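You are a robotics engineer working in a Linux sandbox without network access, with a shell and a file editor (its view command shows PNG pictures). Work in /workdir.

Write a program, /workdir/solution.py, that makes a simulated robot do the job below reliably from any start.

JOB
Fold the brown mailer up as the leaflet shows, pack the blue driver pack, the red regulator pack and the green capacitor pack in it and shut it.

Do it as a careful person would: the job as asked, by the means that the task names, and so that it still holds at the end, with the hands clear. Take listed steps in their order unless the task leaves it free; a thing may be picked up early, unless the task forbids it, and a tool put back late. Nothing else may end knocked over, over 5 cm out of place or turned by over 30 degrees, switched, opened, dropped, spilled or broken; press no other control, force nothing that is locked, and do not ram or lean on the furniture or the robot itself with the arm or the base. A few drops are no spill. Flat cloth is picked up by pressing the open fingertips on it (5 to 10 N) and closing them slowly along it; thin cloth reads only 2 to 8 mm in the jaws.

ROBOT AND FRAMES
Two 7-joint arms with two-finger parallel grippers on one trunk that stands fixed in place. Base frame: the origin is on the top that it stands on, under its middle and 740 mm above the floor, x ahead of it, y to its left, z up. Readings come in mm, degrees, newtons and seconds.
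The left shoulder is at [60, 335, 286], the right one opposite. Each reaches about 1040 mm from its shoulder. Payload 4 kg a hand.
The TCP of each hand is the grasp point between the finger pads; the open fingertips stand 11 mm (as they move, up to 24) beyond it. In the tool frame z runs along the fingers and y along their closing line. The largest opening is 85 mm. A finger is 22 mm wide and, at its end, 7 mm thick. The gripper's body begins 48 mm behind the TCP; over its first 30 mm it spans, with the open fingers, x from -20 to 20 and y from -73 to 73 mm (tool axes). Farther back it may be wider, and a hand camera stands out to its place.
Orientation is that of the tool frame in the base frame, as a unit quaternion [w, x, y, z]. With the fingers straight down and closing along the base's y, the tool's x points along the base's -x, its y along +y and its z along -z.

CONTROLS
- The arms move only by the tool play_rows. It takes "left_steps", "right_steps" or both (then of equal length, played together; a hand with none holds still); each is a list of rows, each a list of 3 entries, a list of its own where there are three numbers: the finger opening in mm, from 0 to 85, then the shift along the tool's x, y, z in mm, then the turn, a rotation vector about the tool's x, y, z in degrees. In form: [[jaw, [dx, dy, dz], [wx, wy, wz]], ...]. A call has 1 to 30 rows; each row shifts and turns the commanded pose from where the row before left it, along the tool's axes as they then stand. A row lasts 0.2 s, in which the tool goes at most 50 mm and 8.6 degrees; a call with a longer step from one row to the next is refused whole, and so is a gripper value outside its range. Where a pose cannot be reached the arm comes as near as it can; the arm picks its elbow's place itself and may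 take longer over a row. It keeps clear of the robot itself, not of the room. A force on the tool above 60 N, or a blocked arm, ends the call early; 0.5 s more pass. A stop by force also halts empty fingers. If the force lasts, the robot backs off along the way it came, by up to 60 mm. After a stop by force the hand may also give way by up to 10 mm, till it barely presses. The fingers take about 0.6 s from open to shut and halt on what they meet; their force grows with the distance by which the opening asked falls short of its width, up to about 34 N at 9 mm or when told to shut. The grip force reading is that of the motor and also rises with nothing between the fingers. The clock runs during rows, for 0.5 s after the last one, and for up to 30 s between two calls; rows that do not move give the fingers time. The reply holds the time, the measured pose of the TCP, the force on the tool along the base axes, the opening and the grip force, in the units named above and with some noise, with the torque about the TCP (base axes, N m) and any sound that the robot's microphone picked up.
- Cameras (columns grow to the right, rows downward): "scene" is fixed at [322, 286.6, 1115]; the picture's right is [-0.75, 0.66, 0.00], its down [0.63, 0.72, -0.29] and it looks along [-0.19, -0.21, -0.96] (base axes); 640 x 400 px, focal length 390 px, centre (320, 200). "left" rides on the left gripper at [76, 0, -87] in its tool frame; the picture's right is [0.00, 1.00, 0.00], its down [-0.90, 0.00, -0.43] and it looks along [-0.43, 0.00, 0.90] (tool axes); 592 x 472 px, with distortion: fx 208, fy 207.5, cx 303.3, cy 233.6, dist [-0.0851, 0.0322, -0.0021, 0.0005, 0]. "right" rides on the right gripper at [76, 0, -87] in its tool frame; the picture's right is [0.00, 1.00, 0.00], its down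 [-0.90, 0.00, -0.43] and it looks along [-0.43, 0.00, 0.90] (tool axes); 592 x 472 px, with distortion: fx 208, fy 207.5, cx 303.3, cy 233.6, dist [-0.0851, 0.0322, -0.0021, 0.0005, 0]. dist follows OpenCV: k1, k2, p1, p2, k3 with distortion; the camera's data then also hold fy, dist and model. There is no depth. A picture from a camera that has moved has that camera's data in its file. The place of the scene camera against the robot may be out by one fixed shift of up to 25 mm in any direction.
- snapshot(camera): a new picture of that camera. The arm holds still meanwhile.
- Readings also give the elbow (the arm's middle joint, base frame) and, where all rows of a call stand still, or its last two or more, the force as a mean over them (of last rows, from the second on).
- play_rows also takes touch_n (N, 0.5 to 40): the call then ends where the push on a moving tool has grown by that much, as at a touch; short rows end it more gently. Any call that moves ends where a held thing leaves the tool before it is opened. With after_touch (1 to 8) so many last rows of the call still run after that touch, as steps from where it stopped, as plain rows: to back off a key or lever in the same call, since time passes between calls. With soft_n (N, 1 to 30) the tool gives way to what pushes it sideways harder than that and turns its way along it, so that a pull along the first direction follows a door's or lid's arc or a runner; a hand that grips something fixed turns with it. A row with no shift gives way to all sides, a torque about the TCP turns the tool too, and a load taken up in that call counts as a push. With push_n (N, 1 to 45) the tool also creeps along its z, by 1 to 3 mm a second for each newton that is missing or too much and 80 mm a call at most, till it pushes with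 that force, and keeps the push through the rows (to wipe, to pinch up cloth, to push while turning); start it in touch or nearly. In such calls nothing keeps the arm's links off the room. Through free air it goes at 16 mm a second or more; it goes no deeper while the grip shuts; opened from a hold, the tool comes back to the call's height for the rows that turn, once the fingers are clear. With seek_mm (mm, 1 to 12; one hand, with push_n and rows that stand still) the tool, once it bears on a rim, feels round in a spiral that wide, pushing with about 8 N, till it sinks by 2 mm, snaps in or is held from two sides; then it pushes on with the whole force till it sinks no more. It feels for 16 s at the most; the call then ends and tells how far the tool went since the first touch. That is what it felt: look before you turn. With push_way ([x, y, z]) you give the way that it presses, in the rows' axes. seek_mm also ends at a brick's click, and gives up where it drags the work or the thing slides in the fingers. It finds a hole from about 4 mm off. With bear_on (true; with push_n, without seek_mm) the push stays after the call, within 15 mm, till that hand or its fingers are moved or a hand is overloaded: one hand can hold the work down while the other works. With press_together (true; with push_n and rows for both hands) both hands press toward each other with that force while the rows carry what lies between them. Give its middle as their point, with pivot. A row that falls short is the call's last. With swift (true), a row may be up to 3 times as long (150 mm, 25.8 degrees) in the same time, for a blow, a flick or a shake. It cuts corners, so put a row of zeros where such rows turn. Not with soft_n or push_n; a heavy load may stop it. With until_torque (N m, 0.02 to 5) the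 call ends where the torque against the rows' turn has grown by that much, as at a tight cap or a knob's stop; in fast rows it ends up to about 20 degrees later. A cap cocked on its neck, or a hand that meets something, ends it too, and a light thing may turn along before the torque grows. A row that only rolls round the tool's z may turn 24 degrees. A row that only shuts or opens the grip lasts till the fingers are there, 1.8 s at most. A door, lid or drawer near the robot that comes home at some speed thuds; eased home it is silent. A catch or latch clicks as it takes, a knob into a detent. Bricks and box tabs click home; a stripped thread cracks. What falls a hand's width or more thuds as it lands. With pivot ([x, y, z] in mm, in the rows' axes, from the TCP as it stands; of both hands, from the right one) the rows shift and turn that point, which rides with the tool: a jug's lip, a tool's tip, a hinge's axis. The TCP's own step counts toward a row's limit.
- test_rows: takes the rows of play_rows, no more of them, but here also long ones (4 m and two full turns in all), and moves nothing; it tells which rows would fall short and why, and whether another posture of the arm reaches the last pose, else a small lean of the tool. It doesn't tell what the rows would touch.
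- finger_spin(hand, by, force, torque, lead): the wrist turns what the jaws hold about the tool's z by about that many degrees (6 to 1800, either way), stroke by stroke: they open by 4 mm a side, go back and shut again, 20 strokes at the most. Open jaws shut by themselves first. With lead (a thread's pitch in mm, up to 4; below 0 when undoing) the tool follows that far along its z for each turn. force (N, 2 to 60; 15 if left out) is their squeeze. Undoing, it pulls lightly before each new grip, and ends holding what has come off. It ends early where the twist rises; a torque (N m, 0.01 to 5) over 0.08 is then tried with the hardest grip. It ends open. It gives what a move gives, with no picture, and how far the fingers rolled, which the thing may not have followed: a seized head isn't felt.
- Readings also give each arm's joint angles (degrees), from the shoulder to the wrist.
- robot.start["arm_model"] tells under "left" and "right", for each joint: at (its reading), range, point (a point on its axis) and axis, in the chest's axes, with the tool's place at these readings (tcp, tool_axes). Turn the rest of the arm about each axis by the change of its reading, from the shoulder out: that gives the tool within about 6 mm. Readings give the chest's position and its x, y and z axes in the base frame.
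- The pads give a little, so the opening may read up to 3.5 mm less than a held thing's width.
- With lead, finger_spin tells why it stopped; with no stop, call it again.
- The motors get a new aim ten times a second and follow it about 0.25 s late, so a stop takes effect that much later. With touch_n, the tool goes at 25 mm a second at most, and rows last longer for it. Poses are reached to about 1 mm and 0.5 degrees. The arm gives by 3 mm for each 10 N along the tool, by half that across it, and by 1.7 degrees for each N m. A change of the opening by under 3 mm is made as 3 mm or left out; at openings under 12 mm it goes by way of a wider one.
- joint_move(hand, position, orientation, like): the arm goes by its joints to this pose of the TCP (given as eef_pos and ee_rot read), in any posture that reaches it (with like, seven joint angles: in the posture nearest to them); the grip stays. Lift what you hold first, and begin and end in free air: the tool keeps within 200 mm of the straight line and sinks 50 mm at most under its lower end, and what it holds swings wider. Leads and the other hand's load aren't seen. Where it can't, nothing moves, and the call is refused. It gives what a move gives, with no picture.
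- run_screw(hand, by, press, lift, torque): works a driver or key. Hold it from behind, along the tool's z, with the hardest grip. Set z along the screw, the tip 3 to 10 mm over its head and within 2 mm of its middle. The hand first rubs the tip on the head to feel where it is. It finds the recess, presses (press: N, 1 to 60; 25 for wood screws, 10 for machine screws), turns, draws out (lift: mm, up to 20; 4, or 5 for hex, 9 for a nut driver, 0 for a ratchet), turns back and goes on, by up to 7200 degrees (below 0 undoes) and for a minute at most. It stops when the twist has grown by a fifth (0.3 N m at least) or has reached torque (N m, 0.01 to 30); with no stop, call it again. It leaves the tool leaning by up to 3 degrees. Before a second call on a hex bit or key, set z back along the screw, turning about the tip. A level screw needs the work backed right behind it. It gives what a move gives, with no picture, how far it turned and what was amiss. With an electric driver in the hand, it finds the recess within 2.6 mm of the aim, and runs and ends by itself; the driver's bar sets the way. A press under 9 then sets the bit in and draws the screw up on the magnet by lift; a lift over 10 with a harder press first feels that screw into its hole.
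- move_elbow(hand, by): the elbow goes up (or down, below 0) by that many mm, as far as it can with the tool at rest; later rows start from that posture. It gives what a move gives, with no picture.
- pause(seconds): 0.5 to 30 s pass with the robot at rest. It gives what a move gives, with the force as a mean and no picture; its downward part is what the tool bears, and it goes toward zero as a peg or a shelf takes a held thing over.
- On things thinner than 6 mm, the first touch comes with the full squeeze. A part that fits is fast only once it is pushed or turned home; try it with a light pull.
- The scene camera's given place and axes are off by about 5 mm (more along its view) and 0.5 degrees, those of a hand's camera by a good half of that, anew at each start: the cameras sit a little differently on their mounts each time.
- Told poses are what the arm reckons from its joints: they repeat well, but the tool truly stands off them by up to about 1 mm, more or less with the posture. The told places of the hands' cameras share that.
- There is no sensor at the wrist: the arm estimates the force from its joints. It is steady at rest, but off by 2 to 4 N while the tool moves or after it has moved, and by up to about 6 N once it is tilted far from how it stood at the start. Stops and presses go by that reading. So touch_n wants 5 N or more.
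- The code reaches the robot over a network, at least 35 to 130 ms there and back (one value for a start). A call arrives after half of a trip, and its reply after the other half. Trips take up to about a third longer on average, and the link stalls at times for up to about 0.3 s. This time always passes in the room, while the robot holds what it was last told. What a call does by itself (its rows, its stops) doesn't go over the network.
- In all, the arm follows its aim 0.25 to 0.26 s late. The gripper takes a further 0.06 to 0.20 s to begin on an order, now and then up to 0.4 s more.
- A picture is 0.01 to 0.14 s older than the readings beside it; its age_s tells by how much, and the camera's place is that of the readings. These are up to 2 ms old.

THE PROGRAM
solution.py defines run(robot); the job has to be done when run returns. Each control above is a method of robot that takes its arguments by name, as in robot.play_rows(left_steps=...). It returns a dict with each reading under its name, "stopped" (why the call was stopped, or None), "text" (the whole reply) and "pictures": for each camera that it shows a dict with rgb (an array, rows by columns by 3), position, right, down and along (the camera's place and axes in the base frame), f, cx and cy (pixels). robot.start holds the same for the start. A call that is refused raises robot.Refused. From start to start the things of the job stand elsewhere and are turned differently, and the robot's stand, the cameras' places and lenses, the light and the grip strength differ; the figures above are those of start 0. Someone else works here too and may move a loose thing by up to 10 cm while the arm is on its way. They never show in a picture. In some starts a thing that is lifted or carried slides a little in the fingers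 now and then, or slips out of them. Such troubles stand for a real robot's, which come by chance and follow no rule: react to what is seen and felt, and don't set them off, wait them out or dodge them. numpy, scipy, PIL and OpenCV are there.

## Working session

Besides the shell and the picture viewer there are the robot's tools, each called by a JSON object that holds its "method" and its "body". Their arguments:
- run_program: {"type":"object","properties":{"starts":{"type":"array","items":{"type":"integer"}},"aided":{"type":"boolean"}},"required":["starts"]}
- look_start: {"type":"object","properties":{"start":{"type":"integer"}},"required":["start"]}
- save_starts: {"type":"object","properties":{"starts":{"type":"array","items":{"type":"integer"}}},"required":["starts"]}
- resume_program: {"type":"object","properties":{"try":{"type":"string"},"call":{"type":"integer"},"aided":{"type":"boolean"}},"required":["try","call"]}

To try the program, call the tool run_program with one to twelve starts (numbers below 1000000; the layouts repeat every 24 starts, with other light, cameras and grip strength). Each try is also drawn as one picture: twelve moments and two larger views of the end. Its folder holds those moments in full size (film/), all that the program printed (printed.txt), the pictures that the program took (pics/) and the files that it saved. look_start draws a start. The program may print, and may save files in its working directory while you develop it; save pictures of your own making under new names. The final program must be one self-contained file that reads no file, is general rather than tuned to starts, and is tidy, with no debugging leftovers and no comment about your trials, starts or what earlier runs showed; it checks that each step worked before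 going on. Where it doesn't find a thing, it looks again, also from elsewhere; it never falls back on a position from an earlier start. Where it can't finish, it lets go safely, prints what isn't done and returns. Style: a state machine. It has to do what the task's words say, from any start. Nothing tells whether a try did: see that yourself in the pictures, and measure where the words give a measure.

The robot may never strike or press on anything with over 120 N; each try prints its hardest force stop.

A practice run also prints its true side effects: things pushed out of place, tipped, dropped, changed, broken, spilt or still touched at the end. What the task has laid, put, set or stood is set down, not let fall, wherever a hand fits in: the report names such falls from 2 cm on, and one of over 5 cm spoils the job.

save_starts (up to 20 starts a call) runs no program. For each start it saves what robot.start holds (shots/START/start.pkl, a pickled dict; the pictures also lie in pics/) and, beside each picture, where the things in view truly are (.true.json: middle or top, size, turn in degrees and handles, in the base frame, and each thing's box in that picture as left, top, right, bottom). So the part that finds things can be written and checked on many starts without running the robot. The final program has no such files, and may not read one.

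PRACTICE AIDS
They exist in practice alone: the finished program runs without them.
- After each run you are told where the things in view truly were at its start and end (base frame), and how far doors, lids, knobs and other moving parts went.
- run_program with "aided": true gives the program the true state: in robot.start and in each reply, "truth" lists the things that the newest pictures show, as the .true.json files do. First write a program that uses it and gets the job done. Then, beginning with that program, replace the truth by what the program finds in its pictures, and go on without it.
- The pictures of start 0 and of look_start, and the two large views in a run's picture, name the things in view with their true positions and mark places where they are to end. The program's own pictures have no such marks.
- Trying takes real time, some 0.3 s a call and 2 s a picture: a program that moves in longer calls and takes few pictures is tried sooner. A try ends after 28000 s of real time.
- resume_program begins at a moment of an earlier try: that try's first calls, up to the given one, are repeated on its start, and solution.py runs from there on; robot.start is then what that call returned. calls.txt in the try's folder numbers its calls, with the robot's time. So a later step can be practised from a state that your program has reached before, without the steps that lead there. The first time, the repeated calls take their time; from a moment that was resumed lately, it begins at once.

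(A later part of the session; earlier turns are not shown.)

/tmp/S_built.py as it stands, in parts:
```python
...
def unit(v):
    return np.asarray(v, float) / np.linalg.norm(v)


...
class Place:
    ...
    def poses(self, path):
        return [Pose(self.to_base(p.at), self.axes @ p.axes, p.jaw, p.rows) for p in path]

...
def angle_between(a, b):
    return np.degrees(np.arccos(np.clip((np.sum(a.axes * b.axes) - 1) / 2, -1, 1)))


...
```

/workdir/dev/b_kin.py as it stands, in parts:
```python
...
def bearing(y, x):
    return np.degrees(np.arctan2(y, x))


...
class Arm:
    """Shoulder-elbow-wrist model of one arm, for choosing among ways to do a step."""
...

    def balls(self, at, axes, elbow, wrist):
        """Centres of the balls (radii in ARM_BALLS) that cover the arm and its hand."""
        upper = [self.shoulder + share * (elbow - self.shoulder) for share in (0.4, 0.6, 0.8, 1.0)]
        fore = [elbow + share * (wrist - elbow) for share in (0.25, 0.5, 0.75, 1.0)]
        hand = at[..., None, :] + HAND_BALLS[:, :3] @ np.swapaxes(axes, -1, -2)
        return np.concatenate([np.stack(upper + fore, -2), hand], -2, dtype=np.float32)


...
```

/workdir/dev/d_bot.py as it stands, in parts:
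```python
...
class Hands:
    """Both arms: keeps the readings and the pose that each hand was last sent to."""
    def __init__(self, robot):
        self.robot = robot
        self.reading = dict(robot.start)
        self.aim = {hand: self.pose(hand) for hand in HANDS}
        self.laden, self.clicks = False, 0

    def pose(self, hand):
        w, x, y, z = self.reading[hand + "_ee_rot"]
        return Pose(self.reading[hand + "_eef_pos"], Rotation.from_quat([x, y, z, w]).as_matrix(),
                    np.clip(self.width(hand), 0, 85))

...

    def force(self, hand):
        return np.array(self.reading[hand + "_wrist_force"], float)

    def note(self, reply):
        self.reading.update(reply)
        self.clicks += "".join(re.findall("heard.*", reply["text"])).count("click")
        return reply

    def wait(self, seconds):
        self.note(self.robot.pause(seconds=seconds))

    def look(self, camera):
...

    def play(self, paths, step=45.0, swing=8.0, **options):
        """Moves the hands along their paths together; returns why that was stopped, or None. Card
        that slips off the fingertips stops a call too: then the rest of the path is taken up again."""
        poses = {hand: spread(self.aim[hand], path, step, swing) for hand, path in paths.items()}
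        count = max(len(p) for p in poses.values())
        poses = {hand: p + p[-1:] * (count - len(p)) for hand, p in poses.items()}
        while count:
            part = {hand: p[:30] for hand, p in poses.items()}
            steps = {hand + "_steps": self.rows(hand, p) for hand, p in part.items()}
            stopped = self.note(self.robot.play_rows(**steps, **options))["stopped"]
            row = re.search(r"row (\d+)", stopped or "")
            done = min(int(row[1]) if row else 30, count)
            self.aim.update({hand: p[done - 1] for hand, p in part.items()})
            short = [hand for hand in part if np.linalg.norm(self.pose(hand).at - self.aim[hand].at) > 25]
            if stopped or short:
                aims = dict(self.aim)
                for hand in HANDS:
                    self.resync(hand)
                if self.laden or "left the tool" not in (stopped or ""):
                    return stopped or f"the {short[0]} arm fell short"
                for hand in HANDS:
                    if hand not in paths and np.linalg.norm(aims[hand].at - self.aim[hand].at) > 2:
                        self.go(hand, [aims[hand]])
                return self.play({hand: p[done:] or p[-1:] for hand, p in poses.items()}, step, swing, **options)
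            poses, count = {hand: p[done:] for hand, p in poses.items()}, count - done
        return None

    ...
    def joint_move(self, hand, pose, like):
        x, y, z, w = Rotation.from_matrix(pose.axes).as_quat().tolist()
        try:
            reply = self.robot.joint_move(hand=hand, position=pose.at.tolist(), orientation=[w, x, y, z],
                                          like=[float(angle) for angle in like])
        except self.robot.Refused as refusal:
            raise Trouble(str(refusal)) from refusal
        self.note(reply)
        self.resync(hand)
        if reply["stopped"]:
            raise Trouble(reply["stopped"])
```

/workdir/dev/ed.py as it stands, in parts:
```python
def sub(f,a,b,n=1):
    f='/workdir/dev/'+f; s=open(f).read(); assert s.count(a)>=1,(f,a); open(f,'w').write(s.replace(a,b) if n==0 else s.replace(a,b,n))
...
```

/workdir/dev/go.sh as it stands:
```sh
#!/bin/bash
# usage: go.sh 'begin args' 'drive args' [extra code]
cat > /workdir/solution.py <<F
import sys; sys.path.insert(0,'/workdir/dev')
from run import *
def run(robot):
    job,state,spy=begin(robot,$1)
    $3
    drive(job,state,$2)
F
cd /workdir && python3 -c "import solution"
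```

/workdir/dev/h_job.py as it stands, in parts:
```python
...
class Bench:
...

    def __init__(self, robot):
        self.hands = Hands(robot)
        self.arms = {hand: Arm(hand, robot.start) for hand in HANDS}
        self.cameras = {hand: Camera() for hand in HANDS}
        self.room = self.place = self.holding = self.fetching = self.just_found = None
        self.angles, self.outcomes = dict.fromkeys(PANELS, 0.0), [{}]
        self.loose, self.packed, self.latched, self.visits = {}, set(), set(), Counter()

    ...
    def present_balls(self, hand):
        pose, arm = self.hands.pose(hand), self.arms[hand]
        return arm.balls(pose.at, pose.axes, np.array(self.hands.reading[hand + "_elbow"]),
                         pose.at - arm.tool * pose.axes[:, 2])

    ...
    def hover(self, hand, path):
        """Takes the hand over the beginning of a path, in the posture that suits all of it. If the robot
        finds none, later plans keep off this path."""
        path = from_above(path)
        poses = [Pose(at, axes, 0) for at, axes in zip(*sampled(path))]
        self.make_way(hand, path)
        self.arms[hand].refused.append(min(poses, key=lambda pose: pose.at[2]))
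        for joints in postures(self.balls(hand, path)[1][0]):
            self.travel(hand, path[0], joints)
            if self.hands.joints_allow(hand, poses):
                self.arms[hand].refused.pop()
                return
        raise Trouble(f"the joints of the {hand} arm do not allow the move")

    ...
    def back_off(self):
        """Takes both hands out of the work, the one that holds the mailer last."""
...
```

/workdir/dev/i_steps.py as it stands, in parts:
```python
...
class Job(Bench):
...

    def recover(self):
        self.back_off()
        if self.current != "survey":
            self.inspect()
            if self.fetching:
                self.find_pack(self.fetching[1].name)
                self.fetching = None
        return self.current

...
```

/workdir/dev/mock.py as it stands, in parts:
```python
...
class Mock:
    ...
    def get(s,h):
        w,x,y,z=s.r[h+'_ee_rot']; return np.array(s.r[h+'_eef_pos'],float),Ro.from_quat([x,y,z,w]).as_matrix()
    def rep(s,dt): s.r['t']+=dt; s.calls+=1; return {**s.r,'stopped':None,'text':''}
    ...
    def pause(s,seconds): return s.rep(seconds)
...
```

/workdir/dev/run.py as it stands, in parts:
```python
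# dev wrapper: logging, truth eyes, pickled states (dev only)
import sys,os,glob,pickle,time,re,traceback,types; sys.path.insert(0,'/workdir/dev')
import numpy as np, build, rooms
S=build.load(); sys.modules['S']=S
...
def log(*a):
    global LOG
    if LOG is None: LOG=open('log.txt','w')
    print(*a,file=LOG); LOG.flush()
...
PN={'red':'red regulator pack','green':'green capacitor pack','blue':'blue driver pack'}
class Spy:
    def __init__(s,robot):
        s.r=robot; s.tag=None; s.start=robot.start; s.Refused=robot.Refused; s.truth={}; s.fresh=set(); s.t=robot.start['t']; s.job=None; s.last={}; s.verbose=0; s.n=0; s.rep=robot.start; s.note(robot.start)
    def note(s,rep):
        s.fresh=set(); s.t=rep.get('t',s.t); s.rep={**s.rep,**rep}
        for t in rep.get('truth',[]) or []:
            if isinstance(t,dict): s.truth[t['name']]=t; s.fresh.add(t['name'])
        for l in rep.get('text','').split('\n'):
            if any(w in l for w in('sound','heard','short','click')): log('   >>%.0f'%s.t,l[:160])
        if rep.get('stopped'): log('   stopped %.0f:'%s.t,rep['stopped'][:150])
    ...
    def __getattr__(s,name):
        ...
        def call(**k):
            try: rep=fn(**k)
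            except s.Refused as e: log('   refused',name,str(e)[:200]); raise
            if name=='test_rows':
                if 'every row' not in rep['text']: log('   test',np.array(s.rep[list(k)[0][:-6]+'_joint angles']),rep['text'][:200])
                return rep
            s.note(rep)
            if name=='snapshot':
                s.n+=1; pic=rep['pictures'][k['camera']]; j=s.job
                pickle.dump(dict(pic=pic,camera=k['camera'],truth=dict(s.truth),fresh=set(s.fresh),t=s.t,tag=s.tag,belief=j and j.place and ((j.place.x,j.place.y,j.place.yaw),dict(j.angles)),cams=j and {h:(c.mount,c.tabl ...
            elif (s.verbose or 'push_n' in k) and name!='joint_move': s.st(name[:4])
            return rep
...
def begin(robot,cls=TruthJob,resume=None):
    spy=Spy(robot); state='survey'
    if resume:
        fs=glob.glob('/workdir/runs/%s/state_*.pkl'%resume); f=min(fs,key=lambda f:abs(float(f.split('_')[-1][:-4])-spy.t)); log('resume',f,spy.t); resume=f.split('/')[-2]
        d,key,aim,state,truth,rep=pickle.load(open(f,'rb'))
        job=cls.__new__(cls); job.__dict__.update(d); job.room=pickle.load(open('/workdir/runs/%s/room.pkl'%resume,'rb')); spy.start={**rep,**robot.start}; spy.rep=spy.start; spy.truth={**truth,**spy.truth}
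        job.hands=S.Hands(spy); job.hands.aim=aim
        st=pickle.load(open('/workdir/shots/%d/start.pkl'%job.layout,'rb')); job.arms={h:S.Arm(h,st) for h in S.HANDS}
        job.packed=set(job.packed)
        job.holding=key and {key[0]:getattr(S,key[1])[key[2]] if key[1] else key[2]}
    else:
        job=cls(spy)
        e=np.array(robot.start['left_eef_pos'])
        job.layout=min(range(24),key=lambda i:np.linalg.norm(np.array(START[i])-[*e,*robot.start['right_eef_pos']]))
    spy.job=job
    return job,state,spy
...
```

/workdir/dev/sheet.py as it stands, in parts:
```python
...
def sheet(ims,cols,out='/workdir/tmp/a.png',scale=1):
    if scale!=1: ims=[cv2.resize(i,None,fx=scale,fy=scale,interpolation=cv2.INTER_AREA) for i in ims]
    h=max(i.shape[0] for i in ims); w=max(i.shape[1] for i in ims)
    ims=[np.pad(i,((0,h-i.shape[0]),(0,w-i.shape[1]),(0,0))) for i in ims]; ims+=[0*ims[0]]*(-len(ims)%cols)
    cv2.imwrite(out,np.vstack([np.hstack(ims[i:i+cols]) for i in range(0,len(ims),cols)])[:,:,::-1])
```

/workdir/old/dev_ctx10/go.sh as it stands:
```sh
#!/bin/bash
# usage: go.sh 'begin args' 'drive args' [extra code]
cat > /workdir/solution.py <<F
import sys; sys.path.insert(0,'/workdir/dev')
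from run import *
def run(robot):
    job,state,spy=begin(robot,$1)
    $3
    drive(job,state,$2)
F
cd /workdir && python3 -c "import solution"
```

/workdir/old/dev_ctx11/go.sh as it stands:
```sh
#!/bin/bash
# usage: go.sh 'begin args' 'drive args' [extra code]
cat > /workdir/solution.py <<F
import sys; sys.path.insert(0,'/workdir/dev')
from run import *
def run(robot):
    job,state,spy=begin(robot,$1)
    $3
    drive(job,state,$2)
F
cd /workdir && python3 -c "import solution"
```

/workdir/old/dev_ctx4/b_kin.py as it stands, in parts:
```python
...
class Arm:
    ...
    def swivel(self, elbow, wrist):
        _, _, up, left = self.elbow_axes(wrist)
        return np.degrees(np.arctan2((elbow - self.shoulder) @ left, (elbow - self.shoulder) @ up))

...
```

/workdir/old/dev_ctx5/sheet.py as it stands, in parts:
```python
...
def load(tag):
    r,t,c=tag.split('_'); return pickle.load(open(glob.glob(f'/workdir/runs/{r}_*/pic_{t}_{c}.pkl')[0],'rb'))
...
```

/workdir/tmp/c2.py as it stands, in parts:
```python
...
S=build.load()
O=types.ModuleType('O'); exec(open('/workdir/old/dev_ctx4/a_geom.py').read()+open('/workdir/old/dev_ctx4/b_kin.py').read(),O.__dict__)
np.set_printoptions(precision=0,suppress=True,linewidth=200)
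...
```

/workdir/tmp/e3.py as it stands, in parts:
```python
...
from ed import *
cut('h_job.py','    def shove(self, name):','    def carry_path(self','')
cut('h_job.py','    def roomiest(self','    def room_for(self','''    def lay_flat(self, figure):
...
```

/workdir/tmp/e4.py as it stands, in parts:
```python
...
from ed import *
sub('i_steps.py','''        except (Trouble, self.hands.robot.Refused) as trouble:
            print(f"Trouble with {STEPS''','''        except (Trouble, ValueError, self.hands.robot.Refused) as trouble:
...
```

```bash
cd /workdir; cat > tmp/e5.py <<'E'
import sys; sys.path.insert(0,'/workdir/dev')
from ed import *
sub('b_kin.py','''    def balls(self, at, axes, elbow, wrist):''','''    def sag(self, pose, elbow):
        """How far the elbow has sunk below the swivels that are planned with."""
        along = unit(pose.at - self.tool * pose.axes[:, 2] - self.shoulder)
        out = np.cross(along, np.cross(elbow - self.shoulder, along))
        return float(np.linalg.norm(out) * np.hypot(*along[:2]) * cos(25) - out[2])

    def balls(self, at, axes, elbow, wrist):''')
sub('d_bot.py','''    def __init__(self, robot):
        self.robot = robot
''','''    def __init__(self, robot, arms):
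        self.robot, self.arms = robot, arms
''')
sub('d_bot.py','''        self.laden, self.clicks = False, 0
''','''        self.laden, self.clicks, self.overloaded = False, 0, None
''')
sub('d_bot.py','''    def force(self, hand):''','''    def elbow(self, hand):
        return np.array(self.reading[hand + "_elbow"], float)

    def force(self, hand):''')
sub('d_bot.py','''        return reply

    def wait(self, seconds):
        self.note(self.robot.pause(seconds=seconds))
''','''        overload = re.search(r"(left|right) hand.*(passed its limit|blocked)", reply["stopped"] or "")
        self.overloaded = overload[1] if overload else self.overloaded
        return reply
''')
sub('d_bot.py','''    def play(self, paths,''','''    def ready(self, hand, poses):
        """A hand that turns lets its elbow sink toward the things on the table. This raises a sunken elbow,
        and tells how many of the poses one call may take before the elbow is seen to again."""
        turned = np.cumsum([angle_between(a, b) for a, b in zip([self.aim[hand], *poses], poses[:30])])
        sag = self.arms[hand].sag(self.pose(hand), self.elbow(hand))
        if turned[-1] > 10 and sag > 50:
            self.note(self.robot.move_elbow(hand=hand, by=sag))
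        return max(int(np.searchsorted(turned, 55)), 6)

    def play(self, paths,''')
sub('d_bot.py','''            part = {hand: p[:30] for hand, p in poses.items()}
''','''            length = min(count, *[self.ready(hand, p) for hand, p in poses.items()])
            part = {hand: p[:length] for hand, p in poses.items()}
''')
sub('d_bot.py','done = min(int(row[1]) if row else 30, count)','done = min(int(row[1]), length) if row else length')
sub('h_job.py','''        self.hands = Hands(robot)
        self.arms = {hand: Arm(hand, robot.start) for hand in HANDS}
''','''        self.arms = {hand: Arm(hand, robot.start) for hand in HANDS}
        self.hands, self.aimed_at = Hands(robot, self.arms), {}
''')
sub('h_job.py','''        return arm.balls(pose.at, pose.axes, np.array(self.hands.reading[hand + "_elbow"]),
                         pose.at - arm.tool * pose.axes[:, 2])''','''        return arm.balls(pose.at, pose.axes, self.hands.elbow(hand), pose.at - arm.tool * pose.axes[:, 2])''')
sub('h_job.py','''        self.arms[hand].refused.append(min(poses, key=lambda pose: pose.at[2]))
''','''        self.aimed_at[hand] = min(poses, key=lambda pose: pose.at[2])
        self.arms[hand].refused.append(self.aimed_at[hand])
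''')
sub('i_steps.py','''    def recover(self):
        self.back_off()
''','''    def recover(self):
        """Backs off and looks again; a path on which a hand was overloaded is not taken a second time."""
        hand, self.hands.overloaded = self.hands.overloaded, None
        if hand in self.aimed_at:
            self.arms[hand].refused.append(self.aimed_at[hand])
        self.back_off()
''')
sub('run.py','''        job.hands=S.Hands(spy); job.hands.aim=aim
        st=pickle.load(open('/workdir/shots/%d/start.pkl'%job.layout,'rb')); job.arms={h:S.Arm(h,st) for h in S.HANDS}
''','''        st=pickle.load(open('/workdir/shots/%d/start.pkl'%job.layout,'rb')); job.arms={h:S.Arm(h,st) for h in S.HANDS}
        job.hands=S.Hands(spy,job.arms); job.hands.aim=aim; job.aimed_at={}
''')
sub('run.py','''            s.note(rep)
            if name=='snapshot':''','''            before=s.rep; s.note(rep)
            if name=='move_elbow': log('   elbow %.0f %s by %.0f sw %.0f>%.0f'%(s.t,k['hand'],k['by'],swivel(before,k['hand']),swivel(s.rep,k['hand'])),np.array(s.rep[k['hand']+'_elbow']),'tcp %.1f'%np.linalg.norm(np.array(before[k['hand']+'_eef_pos'])-s.rep[k['hand']+'_eef_pos']))
            if name in('play_rows','joint_move'):
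                for h in S.HANDS:
                    e=s.rep[h+'_elbow']
                    if (h+'_steps' in k or k.get('hand')==h) and (e[2]<400 or abs(e[1])>620 or e[0]<-90): log('   far elbow %.0f'%s.t,name,h,np.array(e),'sw %.0f'%swivel(s.rep,h))
            if name=='snapshot':''')
sub('run.py','''class Spy:''','''def swivel(R,h):
    w,x,y,z=R[h+'_ee_rot']; A=S.Rotation.from_quat([x,y,z,w]).as_matrix()
    sh=np.array([60,330*S.SIDE[h],286.]); w=np.array(R[h+'_eef_pos'])-309*A[:,2]; e=np.array(R[h+'_elbow'])
    a=S.unit(w-sh); l=S.unit([-a[1],a[0],0]); u=np.cross(a,l); return S.bearing((e-sh)@l,(e-sh)@u)
class Spy:''')
sub('run.py',"for w in('sound','heard','short','click')","for w in('sound','heard','short','click','leant','hardest')")
E
dev/py tmp/e5.py; grep -n "wait(" dev/[a-z]_*.py dev/mock.py; grep -n "Hands(\|def move_elbow\|def joint_move\|elbow" dev/mock.py
cat > tmp/lowpics.py <<'E'
import sys,json; sys.path.insert(0,'/workdir/dev')
from sheet import *
import glob,cv2
ims=[]
for r in (210,211,219,223):
    fs=sorted(glob.glob(f'runs/065_start{r}/pics/*.json'))
    low=[i for i,f in enumerate(fs) if 'true' not in f and 'scene' not in f and json.load(open(f))['position'][2]<175]
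    print(r,[fs[i].split('/')[-1] for i in low])
    n={210:0,211:1,219:2,223:2}[r]; i=low[-4+n]
    ims+=[cv2.imread(fs[k].replace('.json','.png'))[:,:,::-1] for k in(i-1,i)]
sheet(ims,4,scale=0.55)
E
dev/py tmp/lowpics.py
```

```text
14:        sl,j,e,_=s.arms[h].follow(at[None,None],R[None,None]); s.r[h+'_joint angles']=j[0,0]; s.r[h+'_elbow']=e[0,0]
32:    def joint_move(s,hand,position,orientation,like):
210 ['283_left.json', '287_left.json', '309_left.json', '314_left.json', '322_left.json', '343_left.json', '368_left.json']
211 ['238_left.json', '243_left.json', '249_left.json', '269_left.json', '289_left.json', '313_right.json']
219 ['248_left.json', '253_left.json', '258_left.json', '274_right.json', '278_right.json', '285_right.json', '304_right.json', '324_right.json']
223 ['243_right.json', '263_right.json', '267_right.json', '274_right.json', '288_right.json', '292_right.json', '312_right.json']
```

View /workdir/tmp/a.png

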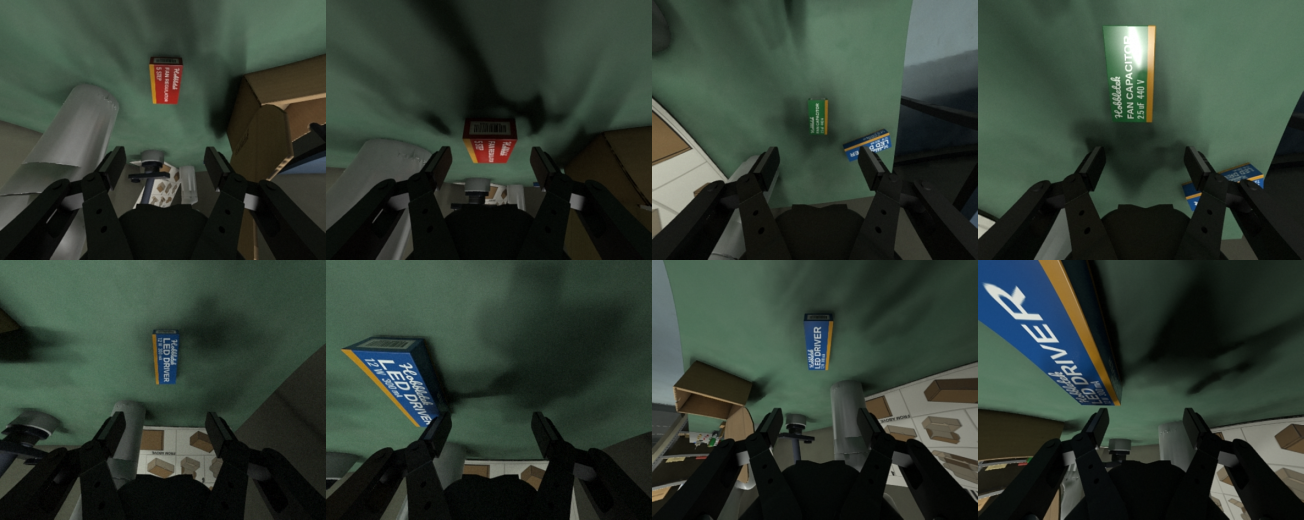

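```bash
cd /workdir
timeout 500 dev/py dev/mock.py 17 2>&1 | tail -5; dev/go.sh "" ""
```

```text
    return self._map_async(func, iterable, mapstar, chunksize).get()
           ~~~~~~~~~~~~~~~~~~~~~~~~~~~~~~~~~~~~~~~~~~~~~~~~~~~~~~~^^
    raise self._value
KeyError: 'stopped'
```

```bash
cd /workdir; sed -n 8,45p dev/mock.py | cut -c1-220; grep -n '"stopped"' dev/[a-z]_*.py
```

```text
class Mock:
    class Refused(Exception): pass
    def __init__(s,i):
        s.start=pickle.load(open(f'/workdir/shots/{i}/start.pkl','rb')); s.r=dict(s.start); s.arms={h:S.Arm(h,s.start) for h in S.HANDS}; s.job=None; s.calls=0; s.notes=[]
    def set(s,h,at,R,jaw,q=None):
        x,y,z,w=Ro.from_matrix(R).as_quat(); s.r[h+'_eef_pos']=at; s.r[h+'_ee_rot']=[w,x,y,z]
        sl,j,e,_=s.arms[h].follow(at[None,None],R[None,None]); s.r[h+'_joint angles']=j[0,0]; s.r[h+'_elbow']=e[0,0]
        if jaw is not None:
            w=max(jaw,3)
            if s.job.grasp and jaw==0: w=s.job.grasp.width-1
            s.r[h+'_grip_width']=w
        return sl[0]
    def get(s,h):
        w,x,y,z=s.r[h+'_ee_rot']; return np.array(s.r[h+'_eef_pos'],float),Ro.from_quat([x,y,z,w]).as_matrix()
    def rep(s,dt): s.r['t']+=dt; s.calls+=1; return {**s.r,'stopped':None,'text':''}
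    def play_rows(s,left_steps=None,right_steps=None,**k):
        for h,rows in(('left',left_steps),('right',right_steps)):
            if rows:
                at,R=s.get(h); n=len(rows); assert n<=30
                for jaw,d,w in rows:
                    assert np.linalg.norm(d)<=50 and np.linalg.norm(w)<=(24 if np.linalg.norm(d)<1e-6 and np.hypot(w[0],w[1])<1e-6 else 8.6) and 0<=jaw<=85,(jaw,d,w)
                    at=at+R@d; R=R@Ro.from_rotvec(w,degrees=True).as_matrix()
                if s.set(h,at,R,jaw)<0: s.notes.append('SLACK')
        return s.rep(0.2*n+0.5)
    def joint_move(s,hand,position,orientation,like):
        w,x,y,z=orientation; dt=np.abs(np.array(like)-s.r[hand+'_joint angles']).max()/20+1
        s.set(hand,np.array(position),Ro.from_quat([x,y,z,w]).as_matrix(),None); s.r[hand+'_joint angles']=np.array(like); return s.rep(dt)
    def snapshot(s,camera): return {'pictures':{camera:None},'text':''}
    def test_rows(s,**k): return {'text':''}
    def pause(s,seconds): return s.rep(seconds)
class MockJob(S.Job):
    grasp=None
    def view(s,h): s.hands.look(h)
    def confirm(s,*a,**k): pass
    def check_bearing(s,*a): pass
    def flap_is_in(s,*a): return True
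    def see_pack(s,*a,**k): return True
    def see_packed(s,n,v): del s.loose[n]; s.packed.add(n); return True
dev/d_bot.py:38:        overload = re.search(r"(left|right) hand.*(passed its limit|blocked)", reply["stopped"] or "")
dev/d_bot.py:75:            stopped = self.note(self.robot.play_rows(**steps, **options))["stopped"]
dev/d_bot.py:112:        if reply["stopped"]:
dev/d_bot.py:113:            raise Trouble(reply["stopped"])
```

```bash
cd /workdir; sed -i 's/(passed its limit|blocked)", reply\["stopped"\] or "")/(passed its limit|blocked)", reply.get("stopped") or "")/' dev/d_bot.py; sed -i 's/^    def confirm(s,\*a,\*\*k): pass/&\n    def check_between(s,*a): pass/' dev/mock.py; timeout 500 dev/py dev/mock.py 17 2>&1 | tail -5 | cut -c1-300; dev/go.sh "" ""
```

```text
17 t=820 calls=251 cpu=17 mem=315  fr:r6 ba:r5*1(288,2,-171) ea:l1*1(310,4,-149) ea:r1*1(370,-40,-65) si:r0 si:r1*1(367,-40,87) pa:l0 pa:r0 pa:r6 fl:r15*1(365,-41,106) wi:r3 wi:l3*1(362,-43,62) li:r0*1(360,-46,92)
```

```bash
cd /workdir; cat solution.py; cat dev/go.sh; cat dev/sum.sh; wc -l dev/[a-z]_*.py; ls runs | tail -20
```

```text
import sys; sys.path.insert(0,'/workdir/dev')
from run import *
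def run(robot):
    job,state,spy=begin(robot,)
    
    drive(job,state,)
#!/bin/bash
# usage: go.sh 'begin args' 'drive args' [extra code]
cat > /workdir/solution.py <<F
import sys; sys.path.insert(0,'/workdir/dev')
from run import *
def run(robot):
    job,state,spy=begin(robot,$1)
    $3
    drive(job,state,$2)
F
cd /workdir && python3 -c "import solution"
#!/bin/bash
# usage: sum.sh RUN ; one-glance summary of each start's log
for d in /workdir/runs/$1_*; do echo "--- ${d##*/}"; grep -h "^ *[0-9.]* == " $d/log.txt | awk '{printf "%s ",substr($3,1,5)}'; echo; grep -h "!!\|refused\|   test\|passed its limit\|blocked\|tuck\|Error" $d/log.txt | grep -v "is folded" | sed -E 's/ [LR]\[.*\|//' | cut -c1-130
grep -h "pick" $d/log.txt | awk '{gsub(/[()]/,""); if ($9*$9+$10*$10>36 || $13*$13+$14*$14>16) print}' ; grep -h "  packed" $d/log.txt | awk '{$1="";printf "%s",$0}' | tr -d '.' ; echo; done
   153 dev/a_geom.py
   113 dev/b_kin.py
    90 dev/c_model.py
   113 dev/d_bot.py
   310 dev/e_vision.py
   364 dev/f_ops.py
   346 dev/g_plan.py
   507 dev/h_job.py
   220 dev/i_steps.py
  2216 total
063_start180
063_start181
063_start182
063_start183
063_start184
063_start185
064_start184
065_start210
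065_start211
065_start212
065_start213
065_start215
065_start219
065_start222
065_start223
066_start210
067_start210
068_start210
069_start213
070_start213
```

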